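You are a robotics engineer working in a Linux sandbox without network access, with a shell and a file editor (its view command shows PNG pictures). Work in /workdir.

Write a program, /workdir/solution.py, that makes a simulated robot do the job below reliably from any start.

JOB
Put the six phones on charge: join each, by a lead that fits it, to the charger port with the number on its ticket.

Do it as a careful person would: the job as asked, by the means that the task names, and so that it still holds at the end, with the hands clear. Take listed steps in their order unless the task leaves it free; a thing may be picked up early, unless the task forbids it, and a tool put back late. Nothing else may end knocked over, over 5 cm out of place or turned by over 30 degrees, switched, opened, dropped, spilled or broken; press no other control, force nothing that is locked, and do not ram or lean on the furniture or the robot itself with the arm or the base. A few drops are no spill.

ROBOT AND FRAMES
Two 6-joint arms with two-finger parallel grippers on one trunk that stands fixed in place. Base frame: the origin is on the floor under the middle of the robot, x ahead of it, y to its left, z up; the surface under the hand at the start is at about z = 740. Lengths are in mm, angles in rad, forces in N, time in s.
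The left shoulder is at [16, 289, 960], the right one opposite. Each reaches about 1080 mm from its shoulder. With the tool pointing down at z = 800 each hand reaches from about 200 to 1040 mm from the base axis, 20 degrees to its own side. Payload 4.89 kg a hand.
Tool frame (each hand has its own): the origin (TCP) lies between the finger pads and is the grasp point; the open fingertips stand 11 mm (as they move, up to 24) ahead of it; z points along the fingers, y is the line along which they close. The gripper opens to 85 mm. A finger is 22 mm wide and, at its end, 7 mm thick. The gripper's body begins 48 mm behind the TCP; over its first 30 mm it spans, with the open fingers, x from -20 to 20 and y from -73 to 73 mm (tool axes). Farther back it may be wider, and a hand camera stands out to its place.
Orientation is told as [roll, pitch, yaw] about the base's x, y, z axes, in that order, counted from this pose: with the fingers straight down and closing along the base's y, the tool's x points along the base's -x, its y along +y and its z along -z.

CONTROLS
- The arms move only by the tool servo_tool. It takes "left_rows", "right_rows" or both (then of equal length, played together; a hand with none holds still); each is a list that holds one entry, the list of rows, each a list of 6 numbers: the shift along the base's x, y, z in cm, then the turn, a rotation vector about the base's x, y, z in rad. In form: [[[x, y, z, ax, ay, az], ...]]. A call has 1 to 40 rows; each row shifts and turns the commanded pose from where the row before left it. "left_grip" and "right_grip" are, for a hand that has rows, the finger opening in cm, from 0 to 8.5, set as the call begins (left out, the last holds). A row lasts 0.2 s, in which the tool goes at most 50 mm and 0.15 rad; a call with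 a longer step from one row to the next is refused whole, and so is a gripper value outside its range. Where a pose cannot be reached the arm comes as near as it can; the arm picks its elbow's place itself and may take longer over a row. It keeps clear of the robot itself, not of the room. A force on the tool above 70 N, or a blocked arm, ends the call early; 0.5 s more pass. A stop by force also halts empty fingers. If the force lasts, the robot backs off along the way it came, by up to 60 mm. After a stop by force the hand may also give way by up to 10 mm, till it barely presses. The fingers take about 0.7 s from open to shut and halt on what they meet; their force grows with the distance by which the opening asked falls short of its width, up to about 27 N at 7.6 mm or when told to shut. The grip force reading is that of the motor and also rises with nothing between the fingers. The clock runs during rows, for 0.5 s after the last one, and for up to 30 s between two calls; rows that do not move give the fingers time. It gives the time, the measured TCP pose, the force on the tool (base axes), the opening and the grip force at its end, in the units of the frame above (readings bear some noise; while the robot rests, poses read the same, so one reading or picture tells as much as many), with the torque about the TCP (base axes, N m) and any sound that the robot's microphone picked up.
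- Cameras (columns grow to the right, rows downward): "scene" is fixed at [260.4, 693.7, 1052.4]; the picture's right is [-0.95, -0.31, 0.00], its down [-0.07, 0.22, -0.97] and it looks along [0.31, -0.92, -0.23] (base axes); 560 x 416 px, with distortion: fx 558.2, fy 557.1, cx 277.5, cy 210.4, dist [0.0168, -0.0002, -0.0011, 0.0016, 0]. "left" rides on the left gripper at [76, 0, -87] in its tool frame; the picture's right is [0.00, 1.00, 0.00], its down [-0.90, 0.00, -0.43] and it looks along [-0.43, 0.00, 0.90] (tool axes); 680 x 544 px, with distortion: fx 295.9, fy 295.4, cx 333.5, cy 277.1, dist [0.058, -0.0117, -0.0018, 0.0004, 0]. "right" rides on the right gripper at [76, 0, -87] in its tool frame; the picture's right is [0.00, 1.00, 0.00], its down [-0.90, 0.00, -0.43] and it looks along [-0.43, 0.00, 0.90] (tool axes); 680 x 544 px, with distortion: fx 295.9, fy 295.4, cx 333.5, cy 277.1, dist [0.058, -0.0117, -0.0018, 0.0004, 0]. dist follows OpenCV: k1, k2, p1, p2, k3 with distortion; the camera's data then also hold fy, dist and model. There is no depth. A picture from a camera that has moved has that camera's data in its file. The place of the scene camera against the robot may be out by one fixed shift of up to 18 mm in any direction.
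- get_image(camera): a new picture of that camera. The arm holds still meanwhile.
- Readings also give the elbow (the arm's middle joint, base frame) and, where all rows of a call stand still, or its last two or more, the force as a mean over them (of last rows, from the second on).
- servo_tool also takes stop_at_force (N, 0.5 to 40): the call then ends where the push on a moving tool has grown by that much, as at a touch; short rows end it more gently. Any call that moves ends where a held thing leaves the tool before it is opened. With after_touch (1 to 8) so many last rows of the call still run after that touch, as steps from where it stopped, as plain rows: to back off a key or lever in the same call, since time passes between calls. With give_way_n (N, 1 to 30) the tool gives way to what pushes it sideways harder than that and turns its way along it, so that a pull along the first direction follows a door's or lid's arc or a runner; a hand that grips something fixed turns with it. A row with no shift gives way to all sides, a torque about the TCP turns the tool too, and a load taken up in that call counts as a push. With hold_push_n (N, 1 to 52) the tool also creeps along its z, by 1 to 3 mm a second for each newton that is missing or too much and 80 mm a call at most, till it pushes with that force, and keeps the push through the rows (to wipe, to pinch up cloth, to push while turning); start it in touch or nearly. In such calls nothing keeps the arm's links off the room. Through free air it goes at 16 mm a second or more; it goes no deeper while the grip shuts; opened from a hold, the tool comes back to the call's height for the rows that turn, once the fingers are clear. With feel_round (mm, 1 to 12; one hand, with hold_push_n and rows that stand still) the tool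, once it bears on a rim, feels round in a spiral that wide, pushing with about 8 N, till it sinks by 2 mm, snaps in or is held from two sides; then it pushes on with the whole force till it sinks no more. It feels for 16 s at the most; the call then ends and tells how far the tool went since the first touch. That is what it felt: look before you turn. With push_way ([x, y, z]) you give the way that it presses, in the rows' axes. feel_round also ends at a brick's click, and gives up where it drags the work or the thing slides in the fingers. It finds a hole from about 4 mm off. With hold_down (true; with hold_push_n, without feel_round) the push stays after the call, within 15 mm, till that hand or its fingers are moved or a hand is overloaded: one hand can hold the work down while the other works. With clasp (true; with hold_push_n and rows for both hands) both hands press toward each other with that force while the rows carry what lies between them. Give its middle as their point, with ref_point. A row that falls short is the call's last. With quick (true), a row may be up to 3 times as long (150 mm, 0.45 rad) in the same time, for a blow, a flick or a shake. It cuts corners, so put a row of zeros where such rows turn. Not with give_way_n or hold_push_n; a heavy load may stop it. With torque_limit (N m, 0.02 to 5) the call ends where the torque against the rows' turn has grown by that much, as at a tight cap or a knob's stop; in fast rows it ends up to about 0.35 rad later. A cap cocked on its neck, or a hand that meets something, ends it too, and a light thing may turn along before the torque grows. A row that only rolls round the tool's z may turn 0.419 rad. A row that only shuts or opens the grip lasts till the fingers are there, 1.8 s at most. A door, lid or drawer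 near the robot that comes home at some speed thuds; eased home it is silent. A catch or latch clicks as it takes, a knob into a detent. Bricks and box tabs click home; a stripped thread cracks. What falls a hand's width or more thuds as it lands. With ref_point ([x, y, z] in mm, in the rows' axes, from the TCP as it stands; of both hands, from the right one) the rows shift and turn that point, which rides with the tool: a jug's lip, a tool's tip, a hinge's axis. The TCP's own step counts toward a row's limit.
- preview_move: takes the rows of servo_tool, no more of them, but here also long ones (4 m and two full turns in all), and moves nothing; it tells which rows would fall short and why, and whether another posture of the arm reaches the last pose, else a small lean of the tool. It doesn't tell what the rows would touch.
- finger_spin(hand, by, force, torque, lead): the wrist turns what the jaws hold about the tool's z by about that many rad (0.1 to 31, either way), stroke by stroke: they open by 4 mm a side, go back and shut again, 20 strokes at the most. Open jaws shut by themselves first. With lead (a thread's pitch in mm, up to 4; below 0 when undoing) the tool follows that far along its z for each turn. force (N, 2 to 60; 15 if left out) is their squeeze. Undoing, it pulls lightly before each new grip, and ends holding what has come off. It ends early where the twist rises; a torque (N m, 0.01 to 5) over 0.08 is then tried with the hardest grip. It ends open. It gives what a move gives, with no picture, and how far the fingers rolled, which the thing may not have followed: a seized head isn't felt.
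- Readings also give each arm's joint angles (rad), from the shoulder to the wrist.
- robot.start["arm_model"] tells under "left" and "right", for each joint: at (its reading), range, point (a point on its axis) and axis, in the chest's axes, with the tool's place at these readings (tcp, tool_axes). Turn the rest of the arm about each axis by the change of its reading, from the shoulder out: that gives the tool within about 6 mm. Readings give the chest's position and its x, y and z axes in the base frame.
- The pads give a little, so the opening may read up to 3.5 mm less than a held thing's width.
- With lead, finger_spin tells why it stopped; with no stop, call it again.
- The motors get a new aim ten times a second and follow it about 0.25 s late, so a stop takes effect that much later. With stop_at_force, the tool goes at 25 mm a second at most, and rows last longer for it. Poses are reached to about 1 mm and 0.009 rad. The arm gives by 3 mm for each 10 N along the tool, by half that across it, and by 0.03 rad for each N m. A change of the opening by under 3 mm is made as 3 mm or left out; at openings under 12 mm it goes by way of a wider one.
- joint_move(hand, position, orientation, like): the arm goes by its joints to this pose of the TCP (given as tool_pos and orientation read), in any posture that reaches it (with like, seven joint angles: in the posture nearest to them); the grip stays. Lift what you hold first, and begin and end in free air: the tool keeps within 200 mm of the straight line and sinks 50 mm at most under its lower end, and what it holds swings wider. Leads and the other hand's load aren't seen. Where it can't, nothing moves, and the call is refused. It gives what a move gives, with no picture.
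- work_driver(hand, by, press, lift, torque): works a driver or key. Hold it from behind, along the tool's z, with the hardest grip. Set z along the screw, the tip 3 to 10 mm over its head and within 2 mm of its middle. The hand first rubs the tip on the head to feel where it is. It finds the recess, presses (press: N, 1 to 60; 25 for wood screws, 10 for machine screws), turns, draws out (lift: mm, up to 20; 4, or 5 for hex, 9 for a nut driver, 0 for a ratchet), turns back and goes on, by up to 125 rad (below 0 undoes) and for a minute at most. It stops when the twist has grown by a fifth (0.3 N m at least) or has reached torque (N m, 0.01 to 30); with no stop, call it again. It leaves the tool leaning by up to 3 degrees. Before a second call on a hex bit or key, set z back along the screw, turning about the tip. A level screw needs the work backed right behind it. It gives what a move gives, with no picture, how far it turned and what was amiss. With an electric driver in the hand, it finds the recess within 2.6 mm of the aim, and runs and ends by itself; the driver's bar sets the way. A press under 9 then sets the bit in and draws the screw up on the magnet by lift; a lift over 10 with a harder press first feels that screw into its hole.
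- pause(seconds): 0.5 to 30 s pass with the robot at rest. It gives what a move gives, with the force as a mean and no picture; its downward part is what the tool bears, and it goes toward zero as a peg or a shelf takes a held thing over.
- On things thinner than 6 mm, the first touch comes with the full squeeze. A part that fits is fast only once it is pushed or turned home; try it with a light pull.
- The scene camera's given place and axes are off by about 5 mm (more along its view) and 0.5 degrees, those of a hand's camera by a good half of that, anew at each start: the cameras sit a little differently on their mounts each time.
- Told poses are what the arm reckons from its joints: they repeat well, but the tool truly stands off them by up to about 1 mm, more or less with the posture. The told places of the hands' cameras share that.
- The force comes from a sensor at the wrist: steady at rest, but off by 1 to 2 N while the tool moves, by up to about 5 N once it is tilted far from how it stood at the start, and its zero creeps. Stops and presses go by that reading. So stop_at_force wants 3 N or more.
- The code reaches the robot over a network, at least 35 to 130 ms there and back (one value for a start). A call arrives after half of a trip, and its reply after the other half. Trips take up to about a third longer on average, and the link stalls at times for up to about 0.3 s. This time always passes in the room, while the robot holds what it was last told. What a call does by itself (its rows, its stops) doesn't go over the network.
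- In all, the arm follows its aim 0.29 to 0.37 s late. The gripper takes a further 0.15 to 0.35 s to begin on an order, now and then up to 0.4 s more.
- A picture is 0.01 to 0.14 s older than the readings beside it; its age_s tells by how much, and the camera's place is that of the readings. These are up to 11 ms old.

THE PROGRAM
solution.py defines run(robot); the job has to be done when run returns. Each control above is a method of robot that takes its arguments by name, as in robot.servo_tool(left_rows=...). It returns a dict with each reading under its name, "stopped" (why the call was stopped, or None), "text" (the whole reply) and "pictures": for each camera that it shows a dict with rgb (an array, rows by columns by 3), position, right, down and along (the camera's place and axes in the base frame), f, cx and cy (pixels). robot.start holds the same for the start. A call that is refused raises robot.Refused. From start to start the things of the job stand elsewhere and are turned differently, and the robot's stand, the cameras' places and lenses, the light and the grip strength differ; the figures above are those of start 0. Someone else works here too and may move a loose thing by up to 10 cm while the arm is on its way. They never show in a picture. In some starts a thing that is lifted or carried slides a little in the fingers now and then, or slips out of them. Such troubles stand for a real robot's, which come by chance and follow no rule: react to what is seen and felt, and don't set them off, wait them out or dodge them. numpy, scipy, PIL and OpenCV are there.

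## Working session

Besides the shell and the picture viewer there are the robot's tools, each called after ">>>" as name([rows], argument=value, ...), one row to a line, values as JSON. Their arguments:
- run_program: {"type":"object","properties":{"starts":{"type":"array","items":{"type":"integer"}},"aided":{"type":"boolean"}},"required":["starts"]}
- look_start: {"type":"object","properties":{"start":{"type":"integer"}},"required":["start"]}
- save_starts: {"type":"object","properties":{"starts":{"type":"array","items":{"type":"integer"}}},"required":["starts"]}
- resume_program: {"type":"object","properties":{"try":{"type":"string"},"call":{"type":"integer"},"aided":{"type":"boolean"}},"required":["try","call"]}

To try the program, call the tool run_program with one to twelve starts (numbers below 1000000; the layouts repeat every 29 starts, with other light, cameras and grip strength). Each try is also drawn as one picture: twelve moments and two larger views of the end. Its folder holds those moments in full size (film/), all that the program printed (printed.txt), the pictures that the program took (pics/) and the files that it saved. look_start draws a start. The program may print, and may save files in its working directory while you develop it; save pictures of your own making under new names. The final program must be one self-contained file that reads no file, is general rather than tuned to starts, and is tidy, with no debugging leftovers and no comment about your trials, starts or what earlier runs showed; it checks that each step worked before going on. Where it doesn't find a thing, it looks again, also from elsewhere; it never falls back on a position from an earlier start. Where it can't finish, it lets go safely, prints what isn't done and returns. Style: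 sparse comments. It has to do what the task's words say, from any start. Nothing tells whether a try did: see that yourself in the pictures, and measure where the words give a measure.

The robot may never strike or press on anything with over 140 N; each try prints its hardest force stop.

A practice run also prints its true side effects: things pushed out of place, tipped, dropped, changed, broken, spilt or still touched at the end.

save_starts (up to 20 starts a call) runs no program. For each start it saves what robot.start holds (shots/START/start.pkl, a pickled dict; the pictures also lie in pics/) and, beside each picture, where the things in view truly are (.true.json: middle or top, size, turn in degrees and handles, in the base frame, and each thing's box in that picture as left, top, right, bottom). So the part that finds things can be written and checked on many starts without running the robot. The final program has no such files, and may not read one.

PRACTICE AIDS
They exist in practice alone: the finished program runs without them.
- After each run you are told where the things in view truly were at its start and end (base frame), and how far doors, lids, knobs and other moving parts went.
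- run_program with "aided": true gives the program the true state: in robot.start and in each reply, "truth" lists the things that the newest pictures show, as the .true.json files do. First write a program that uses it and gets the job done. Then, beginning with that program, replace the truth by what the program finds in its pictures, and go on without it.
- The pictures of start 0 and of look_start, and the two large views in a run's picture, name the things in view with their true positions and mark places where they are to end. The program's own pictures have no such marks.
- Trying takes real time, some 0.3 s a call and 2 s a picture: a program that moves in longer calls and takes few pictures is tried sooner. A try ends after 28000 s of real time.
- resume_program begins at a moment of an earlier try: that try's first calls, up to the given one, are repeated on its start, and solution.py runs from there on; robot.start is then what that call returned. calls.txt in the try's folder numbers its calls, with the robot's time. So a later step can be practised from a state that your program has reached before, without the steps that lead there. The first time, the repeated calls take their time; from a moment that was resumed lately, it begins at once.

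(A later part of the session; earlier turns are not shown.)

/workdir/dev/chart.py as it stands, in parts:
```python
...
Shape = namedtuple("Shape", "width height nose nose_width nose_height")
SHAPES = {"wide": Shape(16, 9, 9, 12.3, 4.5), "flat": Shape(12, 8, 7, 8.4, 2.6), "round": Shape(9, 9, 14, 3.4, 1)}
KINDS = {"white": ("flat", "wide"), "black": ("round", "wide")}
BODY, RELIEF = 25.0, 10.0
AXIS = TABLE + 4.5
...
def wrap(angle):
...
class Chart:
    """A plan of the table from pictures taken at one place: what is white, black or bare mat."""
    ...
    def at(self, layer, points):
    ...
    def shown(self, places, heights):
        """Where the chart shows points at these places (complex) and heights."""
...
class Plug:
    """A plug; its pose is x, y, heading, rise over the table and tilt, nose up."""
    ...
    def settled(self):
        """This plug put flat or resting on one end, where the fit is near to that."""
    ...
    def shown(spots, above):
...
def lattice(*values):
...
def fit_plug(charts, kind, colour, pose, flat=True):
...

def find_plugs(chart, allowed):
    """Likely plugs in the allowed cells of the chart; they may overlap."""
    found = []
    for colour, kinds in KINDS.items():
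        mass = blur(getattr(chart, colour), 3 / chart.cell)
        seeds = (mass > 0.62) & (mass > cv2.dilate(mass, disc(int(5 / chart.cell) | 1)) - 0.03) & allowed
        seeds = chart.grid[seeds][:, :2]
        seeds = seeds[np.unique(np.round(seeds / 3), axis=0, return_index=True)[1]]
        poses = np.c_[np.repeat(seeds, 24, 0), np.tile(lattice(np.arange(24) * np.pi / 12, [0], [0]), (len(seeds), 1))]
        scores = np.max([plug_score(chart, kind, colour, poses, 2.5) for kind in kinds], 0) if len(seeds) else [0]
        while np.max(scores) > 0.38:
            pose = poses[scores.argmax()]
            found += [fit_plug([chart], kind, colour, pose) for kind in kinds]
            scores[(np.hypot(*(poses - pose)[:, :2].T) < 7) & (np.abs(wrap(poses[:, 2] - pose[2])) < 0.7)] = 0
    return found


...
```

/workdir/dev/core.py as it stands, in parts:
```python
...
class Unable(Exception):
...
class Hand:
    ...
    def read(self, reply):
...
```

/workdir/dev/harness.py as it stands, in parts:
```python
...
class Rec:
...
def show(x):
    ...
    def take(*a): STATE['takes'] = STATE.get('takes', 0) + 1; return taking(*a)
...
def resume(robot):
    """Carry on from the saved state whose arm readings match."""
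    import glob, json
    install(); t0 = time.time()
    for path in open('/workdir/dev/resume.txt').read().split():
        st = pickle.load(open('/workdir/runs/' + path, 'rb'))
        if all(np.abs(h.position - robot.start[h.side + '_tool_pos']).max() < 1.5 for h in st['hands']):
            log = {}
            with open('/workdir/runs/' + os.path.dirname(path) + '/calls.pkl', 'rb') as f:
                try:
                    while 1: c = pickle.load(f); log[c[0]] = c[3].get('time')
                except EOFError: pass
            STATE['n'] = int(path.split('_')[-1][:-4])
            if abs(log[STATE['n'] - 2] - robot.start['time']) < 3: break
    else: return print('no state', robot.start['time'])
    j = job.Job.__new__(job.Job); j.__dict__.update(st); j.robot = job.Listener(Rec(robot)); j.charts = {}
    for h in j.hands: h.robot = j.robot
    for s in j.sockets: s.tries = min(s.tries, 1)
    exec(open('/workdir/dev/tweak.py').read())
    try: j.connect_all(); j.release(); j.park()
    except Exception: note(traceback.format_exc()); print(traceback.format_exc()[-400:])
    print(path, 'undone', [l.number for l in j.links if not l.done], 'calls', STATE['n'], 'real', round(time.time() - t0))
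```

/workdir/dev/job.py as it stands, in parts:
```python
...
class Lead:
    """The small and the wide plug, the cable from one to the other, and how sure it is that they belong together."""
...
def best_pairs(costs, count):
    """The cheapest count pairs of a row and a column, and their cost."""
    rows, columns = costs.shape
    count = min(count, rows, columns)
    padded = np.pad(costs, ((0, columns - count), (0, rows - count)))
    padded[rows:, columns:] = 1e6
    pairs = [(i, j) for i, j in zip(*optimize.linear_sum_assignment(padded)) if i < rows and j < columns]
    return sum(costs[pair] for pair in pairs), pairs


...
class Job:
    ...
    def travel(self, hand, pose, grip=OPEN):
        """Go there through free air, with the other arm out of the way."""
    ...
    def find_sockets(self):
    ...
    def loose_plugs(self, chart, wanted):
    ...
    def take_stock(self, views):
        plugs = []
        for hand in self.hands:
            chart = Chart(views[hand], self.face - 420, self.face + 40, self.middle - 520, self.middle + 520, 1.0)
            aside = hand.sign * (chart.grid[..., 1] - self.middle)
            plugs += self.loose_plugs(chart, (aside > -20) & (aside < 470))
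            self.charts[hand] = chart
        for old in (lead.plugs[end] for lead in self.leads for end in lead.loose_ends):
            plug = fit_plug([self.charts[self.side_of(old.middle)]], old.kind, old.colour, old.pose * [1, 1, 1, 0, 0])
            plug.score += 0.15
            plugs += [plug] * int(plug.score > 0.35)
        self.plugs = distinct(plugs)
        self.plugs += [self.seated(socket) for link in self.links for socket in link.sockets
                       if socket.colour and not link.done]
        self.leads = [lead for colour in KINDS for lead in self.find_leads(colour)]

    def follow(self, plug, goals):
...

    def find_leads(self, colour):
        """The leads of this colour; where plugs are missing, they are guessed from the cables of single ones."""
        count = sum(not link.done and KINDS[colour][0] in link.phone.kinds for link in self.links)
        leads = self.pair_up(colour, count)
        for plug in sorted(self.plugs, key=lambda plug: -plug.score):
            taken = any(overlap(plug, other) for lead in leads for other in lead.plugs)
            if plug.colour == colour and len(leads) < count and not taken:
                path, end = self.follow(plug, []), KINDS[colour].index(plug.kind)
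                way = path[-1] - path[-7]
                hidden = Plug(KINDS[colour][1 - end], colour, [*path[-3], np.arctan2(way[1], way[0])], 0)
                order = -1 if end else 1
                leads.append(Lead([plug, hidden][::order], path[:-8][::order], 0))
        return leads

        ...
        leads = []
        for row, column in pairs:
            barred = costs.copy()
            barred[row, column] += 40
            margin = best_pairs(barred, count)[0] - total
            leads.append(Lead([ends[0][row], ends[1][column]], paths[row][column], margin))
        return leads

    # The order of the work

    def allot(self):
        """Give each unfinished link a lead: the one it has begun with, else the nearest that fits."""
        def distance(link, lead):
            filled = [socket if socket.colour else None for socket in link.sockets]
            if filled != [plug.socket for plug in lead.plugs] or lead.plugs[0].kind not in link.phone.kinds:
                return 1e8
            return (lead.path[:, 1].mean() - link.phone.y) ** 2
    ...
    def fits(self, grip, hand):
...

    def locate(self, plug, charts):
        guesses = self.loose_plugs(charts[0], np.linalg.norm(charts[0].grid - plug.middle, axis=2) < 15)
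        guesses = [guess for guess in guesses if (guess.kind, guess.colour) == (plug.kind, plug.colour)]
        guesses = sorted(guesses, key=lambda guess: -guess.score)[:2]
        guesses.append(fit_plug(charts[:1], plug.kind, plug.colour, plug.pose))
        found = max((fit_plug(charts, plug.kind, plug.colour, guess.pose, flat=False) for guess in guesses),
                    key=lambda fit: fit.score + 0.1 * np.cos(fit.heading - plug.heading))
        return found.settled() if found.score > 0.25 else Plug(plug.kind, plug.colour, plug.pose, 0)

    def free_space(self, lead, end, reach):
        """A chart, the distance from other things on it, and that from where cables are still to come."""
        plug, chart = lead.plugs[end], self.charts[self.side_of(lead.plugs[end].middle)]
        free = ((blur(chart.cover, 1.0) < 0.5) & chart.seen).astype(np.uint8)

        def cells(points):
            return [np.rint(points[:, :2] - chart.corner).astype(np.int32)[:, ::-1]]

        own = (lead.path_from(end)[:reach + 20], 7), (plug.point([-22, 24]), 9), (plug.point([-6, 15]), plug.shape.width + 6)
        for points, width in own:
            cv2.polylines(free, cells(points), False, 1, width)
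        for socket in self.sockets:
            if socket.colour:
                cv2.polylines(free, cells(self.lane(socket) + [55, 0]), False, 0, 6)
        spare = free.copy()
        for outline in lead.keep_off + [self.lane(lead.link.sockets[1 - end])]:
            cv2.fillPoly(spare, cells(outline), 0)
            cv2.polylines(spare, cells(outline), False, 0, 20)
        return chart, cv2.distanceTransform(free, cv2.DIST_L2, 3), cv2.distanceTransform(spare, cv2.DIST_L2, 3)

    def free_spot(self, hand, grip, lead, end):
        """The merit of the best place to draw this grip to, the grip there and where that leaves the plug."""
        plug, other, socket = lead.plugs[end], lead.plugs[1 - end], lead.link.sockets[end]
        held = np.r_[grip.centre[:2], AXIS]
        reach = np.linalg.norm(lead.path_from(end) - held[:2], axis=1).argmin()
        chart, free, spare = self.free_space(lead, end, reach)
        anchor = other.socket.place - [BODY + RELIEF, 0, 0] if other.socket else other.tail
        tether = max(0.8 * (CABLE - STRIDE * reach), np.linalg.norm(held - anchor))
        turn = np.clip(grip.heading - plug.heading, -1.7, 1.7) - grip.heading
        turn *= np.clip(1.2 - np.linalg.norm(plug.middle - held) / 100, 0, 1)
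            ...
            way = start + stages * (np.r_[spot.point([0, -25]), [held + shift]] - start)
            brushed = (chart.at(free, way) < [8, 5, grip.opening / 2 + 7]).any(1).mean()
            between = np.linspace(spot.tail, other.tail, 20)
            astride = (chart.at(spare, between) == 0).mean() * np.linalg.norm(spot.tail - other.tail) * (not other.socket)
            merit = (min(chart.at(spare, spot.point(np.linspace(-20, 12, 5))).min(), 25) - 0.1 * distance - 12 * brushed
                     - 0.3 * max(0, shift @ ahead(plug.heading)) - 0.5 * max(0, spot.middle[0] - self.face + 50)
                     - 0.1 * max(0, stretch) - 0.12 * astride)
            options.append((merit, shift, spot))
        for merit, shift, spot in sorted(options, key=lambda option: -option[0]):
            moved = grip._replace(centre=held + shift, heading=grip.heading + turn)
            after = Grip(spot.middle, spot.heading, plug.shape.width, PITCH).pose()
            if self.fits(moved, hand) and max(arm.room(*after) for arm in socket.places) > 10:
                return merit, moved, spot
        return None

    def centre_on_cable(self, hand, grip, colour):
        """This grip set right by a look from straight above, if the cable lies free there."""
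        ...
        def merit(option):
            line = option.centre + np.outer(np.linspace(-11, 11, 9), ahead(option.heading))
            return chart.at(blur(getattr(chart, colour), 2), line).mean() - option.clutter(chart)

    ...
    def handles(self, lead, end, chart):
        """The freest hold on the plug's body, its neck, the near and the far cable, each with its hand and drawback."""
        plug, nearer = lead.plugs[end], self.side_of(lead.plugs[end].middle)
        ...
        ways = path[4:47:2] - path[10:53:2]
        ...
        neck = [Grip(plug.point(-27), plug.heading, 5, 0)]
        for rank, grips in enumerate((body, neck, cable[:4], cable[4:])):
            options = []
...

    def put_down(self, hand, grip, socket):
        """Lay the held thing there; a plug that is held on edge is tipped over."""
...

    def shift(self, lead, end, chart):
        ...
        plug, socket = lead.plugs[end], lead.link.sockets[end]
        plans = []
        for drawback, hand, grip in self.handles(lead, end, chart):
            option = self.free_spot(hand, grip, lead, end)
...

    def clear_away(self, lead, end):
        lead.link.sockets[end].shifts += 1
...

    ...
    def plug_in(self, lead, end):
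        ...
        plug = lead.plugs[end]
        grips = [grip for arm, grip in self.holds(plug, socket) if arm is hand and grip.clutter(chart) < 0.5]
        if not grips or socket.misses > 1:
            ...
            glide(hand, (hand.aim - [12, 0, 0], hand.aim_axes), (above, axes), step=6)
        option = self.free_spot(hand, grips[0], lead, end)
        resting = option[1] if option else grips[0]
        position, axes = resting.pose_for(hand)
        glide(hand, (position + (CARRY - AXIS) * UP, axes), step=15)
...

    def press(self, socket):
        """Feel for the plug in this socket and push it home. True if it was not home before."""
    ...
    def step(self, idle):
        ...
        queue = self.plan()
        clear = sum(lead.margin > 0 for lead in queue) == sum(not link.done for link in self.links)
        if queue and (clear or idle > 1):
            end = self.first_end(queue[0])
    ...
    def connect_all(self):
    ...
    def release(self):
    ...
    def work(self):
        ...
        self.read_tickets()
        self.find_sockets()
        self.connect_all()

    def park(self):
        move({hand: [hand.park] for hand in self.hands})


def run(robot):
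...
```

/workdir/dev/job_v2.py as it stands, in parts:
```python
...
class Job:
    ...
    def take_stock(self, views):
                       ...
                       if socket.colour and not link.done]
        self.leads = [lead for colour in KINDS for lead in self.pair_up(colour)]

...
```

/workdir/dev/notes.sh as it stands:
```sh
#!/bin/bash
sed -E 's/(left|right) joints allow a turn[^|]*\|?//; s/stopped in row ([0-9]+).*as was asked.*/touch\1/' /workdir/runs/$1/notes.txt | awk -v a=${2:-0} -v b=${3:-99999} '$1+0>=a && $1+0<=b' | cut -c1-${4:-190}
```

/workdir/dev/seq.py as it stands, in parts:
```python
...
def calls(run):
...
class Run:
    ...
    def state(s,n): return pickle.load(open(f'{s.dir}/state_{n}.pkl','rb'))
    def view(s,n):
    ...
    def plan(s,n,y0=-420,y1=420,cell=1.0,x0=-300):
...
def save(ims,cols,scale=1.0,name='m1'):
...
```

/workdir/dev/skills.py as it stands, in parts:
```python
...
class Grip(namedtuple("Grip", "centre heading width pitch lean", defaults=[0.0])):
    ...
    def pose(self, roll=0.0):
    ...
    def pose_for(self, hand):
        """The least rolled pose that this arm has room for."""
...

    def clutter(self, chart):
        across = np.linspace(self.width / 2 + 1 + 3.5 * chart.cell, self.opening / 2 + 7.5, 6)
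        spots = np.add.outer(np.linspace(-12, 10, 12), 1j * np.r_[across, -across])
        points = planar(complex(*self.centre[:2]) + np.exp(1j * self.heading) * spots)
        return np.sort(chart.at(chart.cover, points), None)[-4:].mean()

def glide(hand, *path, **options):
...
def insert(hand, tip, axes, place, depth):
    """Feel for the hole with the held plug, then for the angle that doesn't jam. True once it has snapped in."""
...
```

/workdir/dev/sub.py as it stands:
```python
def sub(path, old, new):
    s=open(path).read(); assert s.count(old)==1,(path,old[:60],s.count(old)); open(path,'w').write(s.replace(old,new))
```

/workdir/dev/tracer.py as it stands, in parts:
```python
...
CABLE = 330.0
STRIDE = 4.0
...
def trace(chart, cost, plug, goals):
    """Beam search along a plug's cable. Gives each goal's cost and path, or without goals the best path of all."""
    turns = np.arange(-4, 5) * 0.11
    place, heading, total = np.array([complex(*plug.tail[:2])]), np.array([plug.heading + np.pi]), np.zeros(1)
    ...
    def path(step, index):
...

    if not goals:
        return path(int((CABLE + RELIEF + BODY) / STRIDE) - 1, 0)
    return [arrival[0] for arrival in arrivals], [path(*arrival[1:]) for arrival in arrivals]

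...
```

```bash
cd /workdir/dev; python sumry.py 025;  ./notes.sh 025_start13 230 730 200 | cut -c1-150 | grep -v 'link[1-6] .*lead' | grep -v 'touch[0-9]*$' | grep -v spare | head -120
```

```text
13 3w !take:something@245 3wc~ s2w(m0) s2w(m0) s5w(m0) s5w(m0) s5w(m0) 3w(m2) 5w(m7)c POP@453~ 3wc~ 3w~ 3w 4a 4w 2a 2w 5wc~ 5w 5a | 023_start13/state_230.pkl undone []
236 survey 8 plugs cpu 4 order 3:m40 4:m40 2:m40 5:m40
236 plug_in <-  lead3(<w.flat 784.0,-264.4 0d s1.00 IN><w.wide 681.9,-81.1 35d s0.47> m40) 1
242 close <w.wide 681.9,-81.1 35d s0.00> TRUE wide  [691.0, -82.0, 750.0] 14d t0
245 take UNABLE something is in the way of the fingers
245 shift UNABLE something is in the way of the fingers
245 plug_in UNABLE something is in the way of the fingers
253 survey 8 plugs cpu 9 order 3:m40 4:m40 2:m40 5:m40
253 plug_in <-  lead3(<w.flat 783.9,-264.2 0d s1.00 IN><w.wide 682.2,-80.6 38d s0.43> m40) 1
259 close <w.wide 691.5,-81.0 20d up6.9 t8 s0.26> TRUE wide  [692.0, -82.0, 749.0] 16d t-2
261 centre grip([ 628.8 -122.2] 52d w5 p0.00 l0.0) -> grip([ 629.2 -122.5] 58d w5 p0.00 l0.0)
267 take left grip([ 629.2 -122.5] 58d w5 p0.00 l0.0) -> table 740.6 width 3.1
272 lay grip([ 628.8 -170.2] 43d w5 p0.00 l0.0)
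272 shift -> <w.wide 697.2,-139.2 11d s1.00>
278 survey 7 plugs cpu 15 order 3:m0 4:m40 2:m0 5:m0
284 survey 7 plugs cpu 18 order 3:m1 4:m40 2:m0 5:m1
284 clear_away <-  lead2(<w.flat 746.8,246.4 -24d s0.87><w.wide 725.0,200.4 -22d s0.00> m0) 1
290 close <w.wide 724.6,198.6 -25d s0.77> TRUE wide  [726.0, 199.0, 744.0] -25d t0
296 take left grip([724.6 198.6] -25d w16 p0.00 l0.0) -> table 740.4 width 16.0
301 lay grip([708.6 158.6] 0d w16 p0.00 l0.0)
301 shift -> <w.wide 708.6,158.6 0d s1.00>
307 survey 7 plugs cpu 23 order 3:m0 4:m40 2:m0 5:m0
307 clear_away <-  lead2(<w.flat 746.5,245.8 -17d s0.90><w.wide 711.9,158.5 -21d s0.00> m0) 1
313 close <w.wide 711.9,159.3 -19d s0.82> TRUE wide  [712.0, 159.0, 744.0] -19d t0
319 take left grip([711.9 159.3] -19d w16 p0.00 l0.0) -> table 740.2 width 16.0
324 lay grip([687.9 159.3] 0d w16 p0.00 l0.0)
324 shift -> <w.wide 687.9,159.3 0d s1.00>
330 survey 7 plugs cpu 30 order 3:m1 4:m40 2:m1 5:m0
330 clear_away <-  lead5(<w.flat 660.0,-436.1 4d s0.88><w.wide 660.8,-385.8 1d s0.00> m0) 1
336 close <w.wide 658.4,-384.9 3d s0.77> TRUE round [768.0, -350.0, 772.0] 0d t0
342 take right grip([ 658.4 -384.9] 3d w16 p0.00 l0.0) -> table 740.2 width 16.0
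347 lay grip([ 658.4 -400.9] 0d w16 p0.00 l0.0)
347 shift -> <w.wide 658.4,-400.9 0d s1.00>
353 survey 7 plugs cpu 36 order 3:m1 4:m40 2:m1 5:m0
353 clear_away <-  lead5(<w.flat 660.0,-436.7 2d s0.96><w.wide 660.9,-401.3 -1d s0.00> m0) 1
359 close <w.wide 658.6,-400.7 -1d s0.72> TRUE round [768.0, -350.0, 772.0] 0d t0
365 take right grip([ 658.6 -400.7] -1d w16 p0.00 l0.0) -> table 740.1 width 16.0
370 lay grip([ 602.6 -408.7] 0d w16 p0.00 l0.0)
370 shift -> <w.wide 602.6,-408.7 0d s1.00>
376 survey 7 plugs cpu 42 order 3:m2 4:m40 2:m2 5:m0
376 clear_away <-  lead5(<w.flat 658.0,-436.3 1d s0.96><w.wide 607.6,-408.5 -8d s0.00> m0) 1
382 close <w.wide 604.6,-406.5 -4d s0.69> TRUE round [768.0, -350.0, 772.0] 0d t0
388 take right grip([ 604.6 -406.5] -4d w16 p0.00 l0.0) -> table 740.1 width 16.0
393 lay grip([ 604.6 -350.5] 0d w16 p0.00 l0.0)
393 shift -> <w.wide 604.6,-350.5 0d s1.00>
399 survey 8 plugs cpu 48 order 3:m2 4:m40 2:m2 5:m0
399 plug_in <-  lead3(<w.flat 785.6,-260.9 0d s1.00 IN><w.wide 607.3,-350.1 14d s0.87> m2) 1
405 close <w.wide 607.7,-350.2 14d s0.81> TRUE round [768.0, -350.0, 772.0] 0d t0
410 take right grip([ 607.7 -350.2] 14d w16 p-0.35 l0.0) -> table 739.97 width 16.0
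416    . r [ 757.4 -104.7  795.2] F [-17.   -2.6   1.2] w 16.0  heard: snap
417 insert -> True
425 survey 6 plugs cpu 52 order 5:m0 4:m40 2:m37
431 survey 6 plugs cpu 55 order 5:m0 4:m40 2:m40
437 survey 7 plugs cpu 58 order 5:m7 4:m40 2:m40
437 plug_in <-  lead5(<w.flat 606.2,-326.3 -86d s0.91><w.wide 654.6,-116.1 13d s0.41> m7) 1
443 close <w.wide 654.6,-116.1 13d s0.00> TRUE wide  [672.0, -97.0, 763.0] 237d t-23
445 centre grip([ 600.6 -139.6] 51d w5 p0.00 l0.0) -> grip([ 601.8 -140.5] 51d w5 p0.00 l0.0)
451 take left grip([ 601.8 -140.5] 51d w5 p0.00 l0.0) -> table 740.5 width 3.1
453    . l [ 513.6 -115.6  771.7] F [0.7 0.4 0.3] w 3.1  heard: pop
456 lay grip([ 512.6 -115.6] 43d w5 p0.00 l0.0)
456 shift -> <w.wide 569.3,-99.7 5d s1.00>
463 measure -> ()
476 measure -> ([wide l[ 778.1 -105.1  771.8] r[ 778.9 -104.7  771.4]])
482 survey 8 plugs cpu 65 order 3:m40 4:m40 2:m40 5:m0
482 plug_in <-  lead3(<w.flat 781.5,-267.4 0d s1.00 IN><w.wide 680.0,-121.4 -4d s0.65> m40) 1
488 close <w.wide 680.8,-122.2 -2d up1.4 t-7 s0.54> TRUE wide  [668.0, -94.0, 759.0] 237d t-27
490 centre grip([ 623.8 -150.4] 66d w5 p0.00 l0.0) -> grip([ 625.2 -151. ] 66d w5 p0.00 l0.0)
496 take right grip([ 625.2 -151. ] 66d w5 p0.00 l0.0) -> table 740.6 width 3.1
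501 lay grip([ 583.8 -182.4] 66d w5 p0.00 l0.0)
501 shift -> <w.wide 640.3,-153.3 -1d s1.00>
507 survey 8 plugs cpu 71 order 3:m24 4:m40 2:m40 5:m24
507 plug_in <-  lead3(<w.flat 787.7,-263.6 0d s1.00 IN><w.wide 633.3,-128.2 41d s0.56> m24) 1
513 close <w.wide 635.9,-126.4 39d s0.72> TRUE wide  [635.0, -126.0, 744.0] 40d t0
519 take right grip([ 646.7 -117.5] 39d w16 p0.00 l0.0) -> table 741.0 width 16.0
524 lay grip([606.7 -85.5] 0d w16 p0.00 l0.0)
524 shift -> <w.wide 592.7,-85.5 0d s1.00>
530 survey 8 plugs cpu 76 order 3:m40 4:m40 2:m40 5:m40
530 plug_in <-  lead3(<w.flat 780.5,-262.3 0d s1.00 IN><w.wide 599.0,-84.8 37d s0.73> m40) 1
536 close <w.wide 600.7,-84.4 39d s0.75> TRUE wide  [600.0, -85.0, 745.0] 38d t0
541 take left grip([600.7 -84.4] 39d w16 p-0.35 l0.0) -> table 740.27 width 16.0
547    . l [ 758.5 -105.4  795.1] F [-16.1   3.3   3.9] w 16.0  heard: snap
548 insert -> True
556 survey 6 plugs cpu 79 order 4:m40 2:m40 5:m40
556 plug_in <-  lead4(<b.round 748.2,127.8 0d s0.79><b.wide 748.0,76.1 0d s0.74> m40) 0
562 close <b.round 748.2,127.9 -0d s0.55> TRUE round [751.0, 128.0, 744.0] 0d t0
567 take left grip([748.2 127.9] -0d w9 p-0.35 l0.0) -> table 740.47 width 9.0
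573 insert -> True
581 survey 6 plugs cpu 82 order 4:m40 2:m40 5:m40
581 plug_in <-  lead4(<b.round 783.8,115.2 0d s1.00 IN><b.wide 748.8,75.5 -1d s0.74> m40) 1
587 close <b.wide 749.2,75.6 2d s0.64> TRUE wide  [749.0, 76.0, 744.0] 2d t0
592 take left grip([749.2  75.6] 2d w16 p-0.35 l0.0) -> table 740.17 width 16.0
598    . l [ 757.3 -135.8  795.2] F [-20.5   3.6   3. ] w 16.0  heard: snap
599 insert -> True
607 survey 4 plugs cpu 86 order 2:m40 5:m40
607 plug_in <-  lead2(<w.flat 746.4,245.2 -15d s0.91><w.wide 691.7,159.4 -20d s0.83> m40) 0
613 close <w.flat 746.6,245.0 -15d s0.75> TRUE small [746.0, 245.0, 744.0] -15d t0
618 take left grip([746.6 245. ] -15d w12 p-0.35 l0.0) -> table 740.27 width 12.5
624    . l [756.7 194.9 796.1] F [-18.6   0.8   5.6] w 12.5  heard: snap
625 insert -> True
633 survey 4 plugs cpu 89 order 2:m40 5:m40
633 plug_in <-  lead2(<w.flat 783.6,209.5 0d s1.00 IN><w.wide 694.7,155.8 -19d s0.88> m40) 1
639 close <w.wide 695.3,155.2 -19d s0.82> TRUE wide  [696.0, 155.0, 744.0] -19d t0
644 take left grip([695.3 155.2] -19d w16 p-0.35 l0.0) -> table 740.17 width 16.0
650 insert -> True
658 survey 2 plugs cpu 92 order 5:m40
658 plug_in <-  lead5(<w.flat 572.6,-277.4 -58d s0.93><w.wide 668.5,-160.6 -15d s0.92> m40) 1
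664 close <w.wide 669.2,-160.9 -13d up1.0 t-5 s0.80> TRUE wide  [765.0, -135.0, 772.0] 0d t0
666 centre grip([ 598.9 -144.6] -20d w5 p0.00 l0.0) -> grip([ 599.2 -143.6] -20d w5 p0.00 l0.0)
672 take right grip([ 599.2 -143.6] -20d w5 p0.00 l0.0) -> table 740.6 width 3.1
677 lay grip([542.9 -88.6] -14d w5 p0.00 l0.0)
677 shift -> <w.wide 614.5,-97.2 -7d s1.00>
683 survey 2 plugs cpu 96 order 5:m40
683 plug_in <-  lead5(<w.flat 570.3,-272.4 -51d s0.94><w.wide 600.2,-100.6 0d s0.82> m40) 1
689 close <w.wide 601.0,-101.8 0d s0.80> TRUE wide  [765.0, -105.0, 772.0] 0d t0
694 take left grip([ 601.  -101.8] 0d w16 p-0.35 l0.0) -> table 740.07 width 16.0
700    . l [ 756.9 -165.6  795.2] F [-18.    5.    4.9] w 16.0  heard: snap
701 insert -> True
709 survey 2 plugs cpu 99 order 5:m40
709 plug_in <-  lead5(<w.flat 578.2,-278.1 -82d s0.80><w.wide 783.4,-150.4 0d s1.00 IN> m40) 0
715 close <w.flat 579.1,-277.6 -82d s0.55> TRUE small [764.0, -268.0, 772.0] 0d t0
720 take right grip([ 579.1 -277.6] -82d w12 p-0.35 l0.0) -> table 740.37 width 12.9
```

```bash
cd /workdir/dev; python - <<'EOF'
import pickle,sys
sys.argv=['x']
from seq import *
R=Run('025_start13'); print(R.states)
save([R.plan(n,-280,180,0.8,x0=-260) for n in (253,278,437,507,556,709)],3)
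EOF
```

```text
[236, 253, 278, 284, 307, 330, 353, 376, 399, 425, 431, 437, 482, 507, 530, 556, 581, 607, 633, 658, 683, 709]
```

View /workdir/out/m1.png

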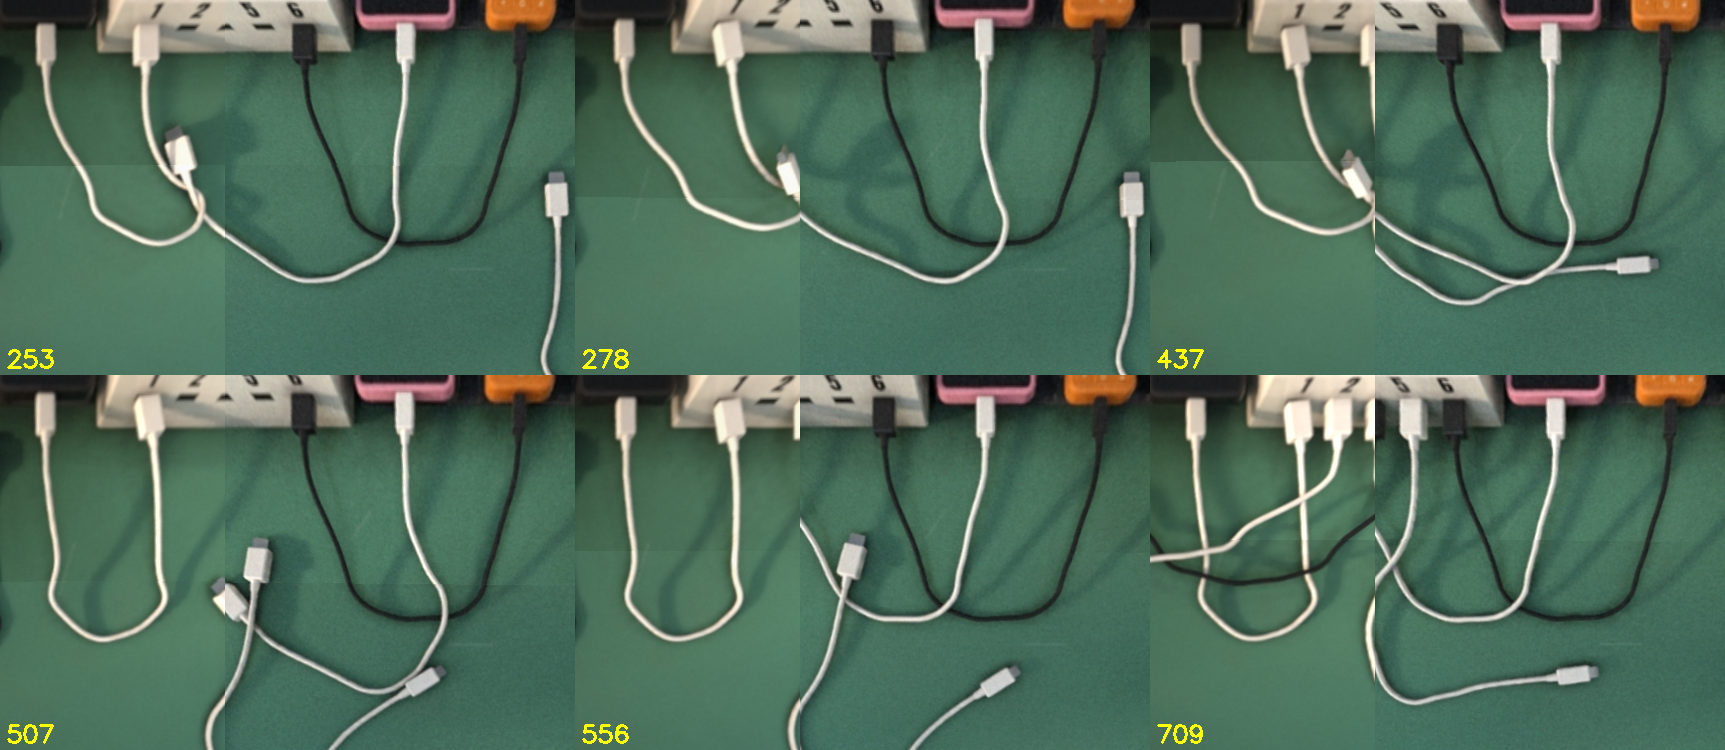

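```bash
cd /workdir/dev; head -3 ../runs/025_start13/calls.txt; wc -l ../runs/025_start13/calls.txt; echo "023_start13/state_147.pkl 023_start13/state_230.pkl 023_start25/state_212.pkl 025_start13/state_278.pkl" > resume.txt
cat > tweak.py <<'EOF'
l=next(l for l in j.links if l.number==1)
for k in range(2):
    print('press', j.press(l.port), j.robot.snaps)
j.connect_all=lambda:None
EOF
```

```text
1 2.5 s servo_tool
2 2.6 s get_image
3 4.7 s servo_tool
729 ../runs/025_start13/calls.txt
```

>>> resume_program(try="025_start13", call=278, aided=true)

```text
start 13: the program ran to its end; ended at 439 s after 13 calls; force stops 0; side effects: none; picture: runs/026_start13/film.png
truly, at the start (base frame, mm): white charging lead middle [646.0, 264.0, 742.0]; wide plug middle [726.0, 199.0, 744.0], turned -115.0 degrees; small flat plug middle [746.0, 246.0, 744.0], turned -115.0 degrees; black charging lead middle [649.0, 102.0, 742.0]; wide plug middle [749.0, 76.0, 744.0], turned -90.0 degrees; round pin plug middle [751.0, 128.0, 744.0], turned -90.0 degrees; white charging lead middle [594.0, -63.0, 743.0]; wide plug middle [697.0, -58.0, 744.0], turned -73.0 degrees; small flat plug middle [681.0, -9.0, 744.0], turned -73.0 degrees; white charging lead middle [563.0, -131.0, 743.0]; wide plug middle [663.0, -110.0, 745.0], turned -93.0 degrees; small flat plug middle [660.0, -162.0, 744.0], turned -93.0 degrees; black charging lead middle [601.0, -318.0, 742.0]; wide plug middle [681.0, -255.0, 744.0], turned -66.0 degrees; round pin plug middle [705.0, -301.0, 744.0], turned -66.0 degrees; white charging lead middle [560.0, -415.0, 742.0]
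truly, at the end (base frame, mm): white charging lead middle [646.0, 264.0, 742.0]; wide plug middle [726.0, 199.0, 744.0], turned -115.0 degrees; small flat plug middle [746.0, 246.0, 744.0], turned -115.0 degrees; black charging lead middle [649.0, 102.0, 742.0]; wide plug middle [749.0, 76.0, 744.0], turned -90.0 degrees; round pin plug middle [751.0, 128.0, 744.0], turned -90.0 degrees; white charging lead middle [680.0, -45.0, 767.0]; wide plug middle [765.0, -45.0, 772.0], turned -90.0 degrees; small flat plug middle [764.0, 27.0, 772.0], turned -89.0 degrees; white charging lead middle [643.0, -221.0, 758.0]; wide plug middle [679.0, -94.0, 765.0], turned 154.0 degrees; small flat plug middle [764.0, -268.0, 772.0], turned -90.0 degrees; black charging lead middle [672.0, -273.0, 756.0]; wide plug middle [765.0, -195.0, 772.0], turned -90.0 degrees; round pin plug middle [768.0, -350.0, 772.0], turned -90.0 degrees; white charging lead middle [560.0, -415.0, 742.0]
press False 0
press False 0
025_start13/state_278.pkl undone [np.int64(2), np.int64(4), np.int64(3), np.int64(5)] calls 291 real 46
```

```bash
cd /workdir/dev; cat > t13.py <<'EOF'
from seq import *
for d in sorted(glob.glob('/workdir/runs/*_start*')):
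    b=os.path.basename(d)
    if b[:3] not in sys.argv[1:]: continue
    C=calls(b); last={}
    for c in C:
        for t in c[3].get('truth') or []:
            if 'plug' in t['name'] and 766<t['centre'][2]<778: last[round(t['centre'][1]/12)]=(c[0],t)
    bad=[(n,t['name'][:4],t['centre'],t['yaw']+90,t['tilt']) for n,t in last.values() if (abs(t['yaw']+90)>2 or abs(t['tilt']-90)>2)]
    print(b,len(last),bad)
EOF
python t13.py 019 020 023 | cut -c1-220
```

```text
019_start0 10 []
019_start11 10 [(497, 'wide', [714.0, -197.0, 772.0], 6.0, 91)]
019_start12 10 [(488, 'wide', [815.0, -106.0, 772.0], 3.0, 91)]
019_start14 10 []
019_start15 11 [(396, 'wide', [665.0, -55.0, 772.0], 3.0, 91)]
019_start16 12 []
019_start2 10 []
019_start3 10 [(530, 'wide', [815.0, -196.0, 772.0], 3.0, 90)]
019_start4 11 [(433, 'wide', [765.0, -85.0, 771.0], 0.0, 93)]
019_start6 12 []
019_start7 12 []
019_start9 12 []
020_start17 10 []
020_start18 10 []
020_start19 11 []
020_start20 10 []
020_start21 11 [(997, 'roun', [767.0, 161.0, 772.0], 181.0, 90), (994, 'roun', [767.0, 162.0, 772.0], -87.0, 89)]
020_start22 10 [(443, 'wide', [865.0, -134.0, 772.0], -3.0, 90)]
020_start23 12 [(448, 'wide', [765.0, -56.0, 772.0], 4.0, 91)]
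020_start24 10 []
020_start25 14 [(1116, 'wide', [864.0, -54.0, 771.0], -3.0, 92), (978, 'wide', [859.0, -85.0, 768.0], 0.0, 123), (606, 'wide', [786.0, 132.0, 769.0], 20.0, 66), (1116, 'wide', [863.0, 10.0, 772.0], -16.0, 91)]
020_start26 10 []
020_start27 11 []
020_start28 11 [(462, 'wide', [765.0, -56.0, 772.0], 3.0, 90)]
023_start1 12 []
023_start10 12 [(381, 'wide', [665.0, -146.0, 772.0], 3.0, 91), (381, 'wide', [665.0, -56.0, 772.0], 3.0, 90)]
023_start13 9 []
023_start2 10 []
023_start21 10 []
023_start25 8 []
023_start4 10 []
023_start5 11 []
023_start50 11 []
023_start54 8 []
023_start6 12 []
023_start8 10 []
```

```bash
cd /workdir/dev; cat > /tmp/e2.py <<'EOF'
import sys; sys.path.insert(0,'/workdir/dev')
from sub import sub
sub('tracer.py','''    """Beam search along a plug's cable. Gives each goal's cost and path, or without goals the best path of all."""
''','''    """Beam search along a plug's cable. Gives each goal's cost and path, and last the best path to anywhere."""
''')
sub('tracer.py','''    if not goals:
        return path(int((CABLE + RELIEF + BODY) / STRIDE) - 1, 0)
    return [arrival[0] for arrival in arrivals], [path(*arrival[1:]) for arrival in arrivals]''','''    endings = [arrival[1:] for arrival in arrivals] + [(int((CABLE + RELIEF + BODY) / STRIDE) - 1, 0)]
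    return [arrival[0] for arrival in arrivals], [path(*ending) for ending in endings]''')
old=open('/workdir/dev/job.py').read(); a=old.index('    def find_leads(self'); b=old.index('    # The order of the work')
sub('job.py',old[a:b],'''    def lead_from(self, plug):
        """The lead of a plug whose mate is hidden, which is guessed to lie where the cable ends."""
        path, kinds = self.follow(plug, [])[1][-1], KINDS[plug.colour]
        order = 1 if plug.kind == kinds[0] else -1
        mate = Plug(kinds[::order][1], plug.colour, [*path[-3], np.arctan2(*(path[-1] - path[-7])[::-1])], 0)
        return Lead([plug, mate][::order], path[:-8][::order], 0)

    def pair_up(self, colour):
        """Which plugs share a cable, by tracing and by what the last survey found."""
        ends = [[plug for plug in self.plugs if (plug.colour, plug.kind) == (colour, kind)] for kind in KINDS[colour]]
        count = sum(not link.done and KINDS[colour][0] in link.phone.kinds for link in self.links)
        traces = [self.follow(small, ends[1]) for small in ends[0]]
        costs = np.minimum([own for own, _ in traces], 40).reshape(len(ends[0]), len(ends[1]))
        costs += 200 * np.outer(*([bool(plug.socket) for plug in plugs] for plugs in ends))
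        for lead in self.leads:
            stayed = ([np.exp(-(np.linalg.norm(plug.middle - old.middle) / 50) ** 2) * (old.colour == colour)
                       for plug in plugs] for old, plugs in zip(lead.plugs, ends))
            costs -= 0.7 * min(lead.margin, 15) * np.outer(*stayed)
        costs = np.pad(costs, (0, count), constant_values=48)
        costs[len(ends[0]):, len(ends[1]):] = 1000
        costs += np.add.outer(*([25 * max(0, 0.7 - plug.score) - 50 * bool(plug.socket) for plug in plugs] + [0] * count
                                for plugs in ends))
        total, pairs = best_pairs(costs, count)
        leads = []
        for row, column in pairs:
            plugs = ends[0][row:row + 1] + ends[1][column:column + 1]
            barred = costs.copy()
            barred[row, column] += 40
            if len(plugs) == 2:
                leads.append(Lead(plugs, traces[row][1][column], best_pairs(barred, count)[0] - total))
            elif plugs:
                leads.append(self.lead_from(*plugs))
        return leads

''')
sub('job.py','self.find_leads(colour)','self.pair_up(colour)')
sub('job.py','''    count = min(count, rows, columns)
''','')
sub('job.py','''        clear = sum(lead.margin > 0 for lead in queue) == sum(not link.done for link in self.links)
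        if queue and (clear or idle > 1):''','''        found = sum(all(plug.score for plug in lead.plugs) for lead in queue)
        if queue and (found == sum(not link.done for link in self.links) or idle > 1):''')
old=open('/workdir/dev/job.py').read(); a=old.index('    def locate(self'); b=old.index('    def free_space')
sub('job.py',old[a:b],'''    def locate(self, plug, charts):
        """The plug as these charts show it; its score is 0 if it stands on edge or can't be made out."""
        seen = self.loose_plugs(charts[0], np.linalg.norm(charts[0].grid - plug.middle, axis=2) < 15)
        seen = sorted((guess for guess in seen if guess.colour == plug.colour), key=lambda guess: -guess.score)

        def fit(kind, guesses):
            guesses = guesses[:2] + [fit_plug(charts[:1], kind, plug.colour, plug.pose)]
            return max((fit_plug(charts, kind, plug.colour, guess.pose, flat=False) for guess in guesses),
                       key=lambda found: found.score + 0.1 * np.cos(found.heading - plug.heading))

        lying = fit(plug.kind, [guess for guess in seen if guess.kind == plug.kind])
        standing = fit(plug.kind + " on edge", seen) if lying.score < 0.5 and plug.kind != "round" else lying
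        if lying.score > max(0.25, standing.score - 0.05):
            return lying.settled()
        return Plug(plug.kind, plug.colour, (standing if standing.score > 0.2 else plug).pose[:3], 0)

''')
sub('chart.py','''KINDS = {''','''SHAPES.update({"wide on edge": Shape(9, 16, 9, 4.5, 12.3), "flat on edge": Shape(8, 12, 7, 2.6, 8.4)})
KINDS = {''')
sub('skills.py','''    def clutter(self, chart):
''','''    def clutter(self, chart):
        """How much lies under each of the fingers, from 0 to 1."""
''')
sub('skills.py','''1j * np.r_[across, -across])''','''1j * np.outer([1, -1], across))''')
sub('skills.py','''        return np.sort(chart.at(chart.cover, points), None)[-4:].mean()''','''        return np.sort(chart.at(chart.cover, points).swapaxes(0, 1).reshape(2, -1))[:, -4:].mean(1)''')
sub('job.py','- option.clutter(chart)','- option.clutter(chart).max()')
sub('job.py','grip.clutter(chart) < 0.5]','max(grip.clutter(chart)) < 0.5]')
old=open('/workdir/dev/job.py').read(); a=old.index('        for rank, grips in enumerate((body'); b=old.index('    def put_down')
sub('job.py',old[a:b],'''        handles = []
        for rank, grips in enumerate((body, neck, cable[:4], cable[4:])):
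            options = []
            for index, grip in enumerate(grips):
                grip = grip._replace(heading=wrap(grip.heading + np.pi * (abs(grip.heading) > 1.65)))
                least, most = np.sort(grip.clutter(chart if rank < 3 else self.charts[nearer]))
                drawback = 6 * rank + 0.5 * index + (15 * most if rank else 5 * most + 20 * least)
                options += [(drawback - (hand is nearer), hand, grip) for hand in self.hands
                            if (most < 0.7 or not rank) and self.fits(grip, hand)]
            handles += sorted(options, key=lambda option: option[0])[:1]
        return [handle[1:] for handle in sorted(handles, key=lambda handle: handle[0])]

''')
sub('job.py','''"""The freest hold on the plug's body, its neck, the near and the far cable, each with its hand and drawback."""''','''"""A hand and its freest grip on the plug's body, its neck, the near and the far cable; the best first."""''')
old=open('/workdir/dev/job.py').read(); a=old.index('        plans = []\n        for drawback'); b=old.index('    def clear_away')
sub('job.py',old[a:b],'''        handles = self.handles(lead, end, chart)
        first = (socket.shifts - 1) // 2 % max(len(handles), 1)
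        for hand, grip in handles[first:] + handles[:first]:
            moved, spot = self.free_spot(hand, grip, lead, end)
            if moved and grip.width == 5:
                grip = self.centre_on_cable(hand, grip, plug.colour)
            if moved and grip:
                position, axes = grip.pose_for(hand)
                self.travel(hand, (position + 80 * UP, axes))
                take(hand, grip, 2.5 if grip.width == 5 else 5)
                glide(hand, (hand.aim + 6 * UP, axes))
                self.put_down(hand, moved, socket)
                lead.plugs[end] = spot
                return
        raise Unable("no free hold on the lead")

''')
sub('job.py','''"""The merit of the best place to draw this grip to, the grip there and where that leaves the plug."""''','''"""The grip at the best place to draw it to, and where that leaves the plug."""''')
sub('job.py','''        for merit, shift, spot in sorted(options''','''        for _, shift, spot in sorted(options''')
sub('job.py','''                return merit, moved, spot
        return None''','''                return moved, spot
        return None, None''')
sub('job.py','''        option = self.free_spot(hand, grips[0], lead, end)
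        resting = option[1] if option else grips[0]
''','''        resting = self.free_spot(hand, grips[0], lead, end)[0] or grips[0]
''')
sub('job.py','''        self.find_sockets()
        self.connect_all()
''','''        self.find_sockets()
        self.connect_all()
        for socket in self.sockets:
            if socket.colour:
                self.press(socket)
        self.connect_all()
''')
EOF
python /tmp/e2.py; cat > z2.py <<'EOF'
from seq import *
from harness import show
for arg in sys.argv[1:]:
    run,s,num,end=arg.split(':'); s,num,end=int(s),int(num),int(end); R=Run(run); st=R.state(s); J=Job.__new__(Job); J.__dict__.update(st); J.hands=J.left,J.right=R.H['left'],R.H['right']
    lead=next(l for l in J.leads if l.link and l.link.number==num); plug=lead.plugs[end]; x,y,_=plug.middle
    V=[R.view(s+k) for k in (2,4,6)]; C=[Chart([v],x-90,x+90,y-90,y+90,0.5) for v in V][::-1]
    import job
    f=job.fit_plug
    def g(ch,*a,**k):
        r=f(ch,*a,**k)
        if len(ch)>1: print('    ',show(r))
        return r
    job.fit_plug=g
    print(arg,show(plug),show(J.locate(plug,C))); job.fit_plug=f
    print([ (t['centre'],t.get('yaw')+90,t.get('tilt')) for t in V[-1].truth if 'plug' in t['name'] and np.linalg.norm(t['centre']-plug.middle)<30])
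EOF
python z2.py 023_start13:230:3:1 023_start13:244:3:1 025_start13:253:3:1 023_start13:205:3:1 025_start13:437:5:1
```

```text
     <w.wide 683.9,-79.4 32d up2.2 t-3 s0.10>
     <w.wide on edge 690.2,-82.1 17d up6.2 t12 s0.10>
023_start13:230:3:1 <w.wide 685.7,-80.7 39d s0.41> <w.wide 685.7,-80.7 39d s0.00>
[([691.0, -82.0, 750.0], 14.0, 90)]
     <w.wide 680.2,-82.2 32d up13.2 t21 s0.17>
     <w.wide on edge 681.2,-84.6 24d up4.7 t14 s0.24>
023_start13:244:3:1 <w.wide 680.9,-81.5 34d s0.47> <w.wide 681.2,-84.6 24d s0.00>
[([691.0, -82.0, 750.0], 14.0, 90)]
     <w.wide 691.5,-81.0 20d up6.9 t8 s0.26>
     <w.wide 694.7,-81.0 -164d up5.4 t2 s0.25>
     <w.wide 681.0,-81.4 37d up2.4 t-8 s0.14>
     <w.wide on edge 695.4,-83.4 12d up-0.8 t-6 s0.17>
     <w.wide on edge 691.4,-80.1 -161d up3.3 t17 s0.20>
     <w.wide on edge 681.7,-84.3 27d up4.3 t27 s0.21>
025_start13:253:3:1 <w.wide 682.2,-80.6 38d s0.43> <w.wide 691.5,-81.0 20d up6.9 t8 s0.26>
[([692.0, -82.0, 749.0], 16.0, 92)]
     <w.wide 731.6,-57.1 22d up4.3 t-12 s0.60>
     <w.wide 731.8,-57.0 21d up4.1 t-13 s0.60>
     <w.wide 731.5,-57.1 22d up4.3 t-12 s0.60>
023_start13:205:3:1 <w.wide 732.8,-58.8 27d s0.52> <w.wide 731.6,-57.1 22d up2.7 t-12 s0.60>
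[([731.0, -57.0, 749.0], 24.0, 77)]
     <w.wide 654.5,-112.9 11d up7.0 t0 s0.18>
     <w.wide on edge 649.5,-116.0 8d up5.9 t13 s0.19>
025_start13:437:5:1 <w.wide 654.6,-116.1 13d s0.41> <w.wide 654.6,-116.1 13d s0.00>
[]
```

```bash
cd /workdir/dev; cat > /tmp/e3.py <<'EOF'
import sys; sys.path.insert(0,'/workdir/dev')
from sub import sub
sub('chart.py','''SHAPES.update({"wide on edge": Shape(9, 16, 9, 4.5, 12.3), "flat on edge": Shape(8, 12, 7, 2.6, 8.4)})
''','')
sub('chart.py','''def find_plugs(''','''def lump(charts, plug):
    """The x, y and heading of a plug-sized thing near this plug, whichever way up it lies."""
    poses = lattice(*[np.arange(-18, 19, 2)] * 2, np.arange(-4, 5) * 0.2, np.arange(0, 22, 3)) + [*plug.pose[:3], AXIS]
    x, y, heading, z = poses.T[..., None]
    places = x + 1j * y + np.exp(1j * heading) * (lattice(np.linspace(-12, 12, 5), [-4, 0, 4]) @ [1, 1j])
    filled = np.min([chart.at(getattr(chart, plug.colour), chart.shown(places, z)) for chart in charts], 0).mean(1)
    best = poses[filled.argmax()]
    near = (filled > filled.max() - 0.07) & (np.linalg.norm((poses - best)[:, :2], axis=1) < 10)
    return poses[near, :3].mean(0) if filled.max() > 0.7 else plug.pose[:3]


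def find_plugs(''')
old=open('/workdir/dev/job.py').read(); a=old.index('    def locate(self'); b=old.index('    def free_space')
sub('job.py',old[a:b],'''    def locate(self, plug, charts):
        """The plug as these charts show it; its score is 0 if it is rolled over, hidden or gone."""
        guesses = self.loose_plugs(charts[0], np.linalg.norm(charts[0].grid - plug.middle, axis=2) < 15)
        guesses = [guess for guess in guesses if (guess.kind, guess.colour) == (plug.kind, plug.colour)]
        guesses = sorted(guesses, key=lambda guess: -guess.score)[:2]
        guesses.append(fit_plug(charts[:1], plug.kind, plug.colour, plug.pose))
        found = max((fit_plug(charts, plug.kind, plug.colour, guess.pose, flat=False) for guess in guesses),
                    key=lambda fit: fit.score + 0.1 * np.cos(fit.heading - plug.heading))
        return found.settled() if found.score > 0.3 else Plug(plug.kind, plug.colour, lump(charts, plug), 0)

''')
EOF
python /tmp/e3.py; sed -i 's/print(arg,show(plug),show(J.locate(plug,C)))/print(arg,show(plug),show(J.locate(plug,C)), lump(C,plug)*[1,1,57.3])/' z2.py; python z2.py 023_start13:230:3:1 023_start13:244:3:1 025_start13:253:3:1 023_start13:205:3:1 025_start13:437:5:1 023_start25:44:4:0 023_start25:90:4:1 | grep -v '^    '; grep -h ' close <' ../runs/0{19,20,23}_start*/notes.txt | sed 's/.* s\([0-9.]*\)>.*/\1/' | sort -n | head -20 | tr '\n' ' '
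```

```text
023_start13:230:3:1 <w.wide 685.7,-80.7 39d s0.41> <w.wide 685.7,-80.7 39d s0.00> [685.7 -80.7  39.5]
[([691.0, -82.0, 750.0], 14.0, 90)]
023_start13:244:3:1 <w.wide 680.9,-81.5 34d s0.47> <w.wide 689.2,-81.6 8d s0.00> [689.2 -81.6   8.3]
[([691.0, -82.0, 750.0], 14.0, 90)]
025_start13:253:3:1 <w.wide 682.2,-80.6 38d s0.43> <w.wide 692.4,-79.8 17d s0.00> [692.4 -79.8  17.2]
[([692.0, -82.0, 749.0], 16.0, 92)]
023_start13:205:3:1 <w.wide 732.8,-58.8 27d s0.52> <w.wide 731.6,-57.1 22d up2.7 t-12 s0.60> [731.2 -57.3  14.7]
[([731.0, -57.0, 749.0], 24.0, 77)]
025_start13:437:5:1 <w.wide 654.6,-116.1 13d s0.41> <w.wide 667.0,-102.6 42d s0.00> [ 667.  -102.6   42.3]
[]
023_start25:44:4:0 <b.round 805.7,96.2 5d s0.72> <b.round 805.7,96.2 5d s0.56> [804.7  96.2   4.6]
[([809.0, 97.0, 744.0], 5.0, 90)]
023_start25:90:4:1 <b.wide 772.0,95.5 24d s0.86> <b.wide 770.6,95.1 26d s0.53> [771.1  94.9  27. ]
[([771.0, 96.0, 746.0], 24.0, 85)]
0.38 0.40 0.40 0.41 0.46 0.47 0.49 0.50 0.51 0.51 0.51 0.51 0.51 0.51 0.52 0.52 0.52 0.52 0.53 0.53 
```

```bash
cd /workdir/dev; python - <<'EOF'
from sub import sub
sub('chart.py','chart.at(getattr(chart, plug.colour), chart.shown(places, z))','chart.at(chart.cover, chart.shown(places, z))')
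EOF
python z2.py 023_start13:230:3:1 023_start13:244:3:1 025_start13:253:3:1 023_start13:205:3:1 025_start13:437:5:1 023_start25:44:4:0 023_start25:90:4:1 | grep -v '^    '; cat > tweak.py <<'EOF'
for l in j.links:
    if l.number in (2,4,5) and 'start13' in path: l.phone.tries = 7
    if l.number in (2,3,5,6) and 'start25' in path: l.phone.tries = 7
target=next(l for l in j.links if l.number==(3 if 'start13' in path else 4))
plain_step=j.step
def step(idle):
    if target.done and not j.robot.pops or idle>8: raise KeyboardInterrupt
    plain_step(idle)
j.step=step
EOF
python - <<'EOF'
import sys; sys.path.insert(0,'/workdir/dev')
from sub import sub
sub('/workdir/dev/harness.py',"""j.release(); j.park()
    except Exception""","""j.release(); j.park()
    except KeyboardInterrupt: j.release(); j.park()
    except Exception""")
EOF
```

```text
023_start13:230:3:1 <w.wide 685.7,-80.7 39d s0.41> <w.wide 685.7,-80.7 39d s0.00> [685.7 -80.7  39.5]
[([691.0, -82.0, 750.0], 14.0, 90)]
023_start13:244:3:1 <w.wide 680.9,-81.5 34d s0.47> <w.wide 688.5,-80.6 7d s0.00> [688.5 -80.6   7.1]
[([691.0, -82.0, 750.0], 14.0, 90)]
025_start13:253:3:1 <w.wide 682.2,-80.6 38d s0.43> <w.wide 689.2,-79.4 13d s0.00> [689.2 -79.4  12.5]
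[([692.0, -82.0, 749.0], 16.0, 92)]
023_start13:205:3:1 <w.wide 732.8,-58.8 27d s0.52> <w.wide 731.6,-57.1 22d up2.7 t-12 s0.60> [731.9 -57.1  15.4]
[([731.0, -57.0, 749.0], 24.0, 77)]
025_start13:437:5:1 <w.wide 654.6,-116.1 13d s0.41> <w.wide 667.8,-102.5 49d s0.00> [ 667.8 -102.5   48.6]
[]
023_start25:44:4:0 <b.round 805.7,96.2 5d s0.72> <b.round 805.7,96.2 5d s0.56> [806.7  96.2   4.6]
[([809.0, 97.0, 744.0], 5.0, 90)]
023_start25:90:4:1 <b.wide 772.0,95.5 24d s0.86> <b.wide 770.6,95.1 26d s0.53> [772.7  96.   25.9]
[([771.0, 96.0, 746.0], 24.0, 85)]
```

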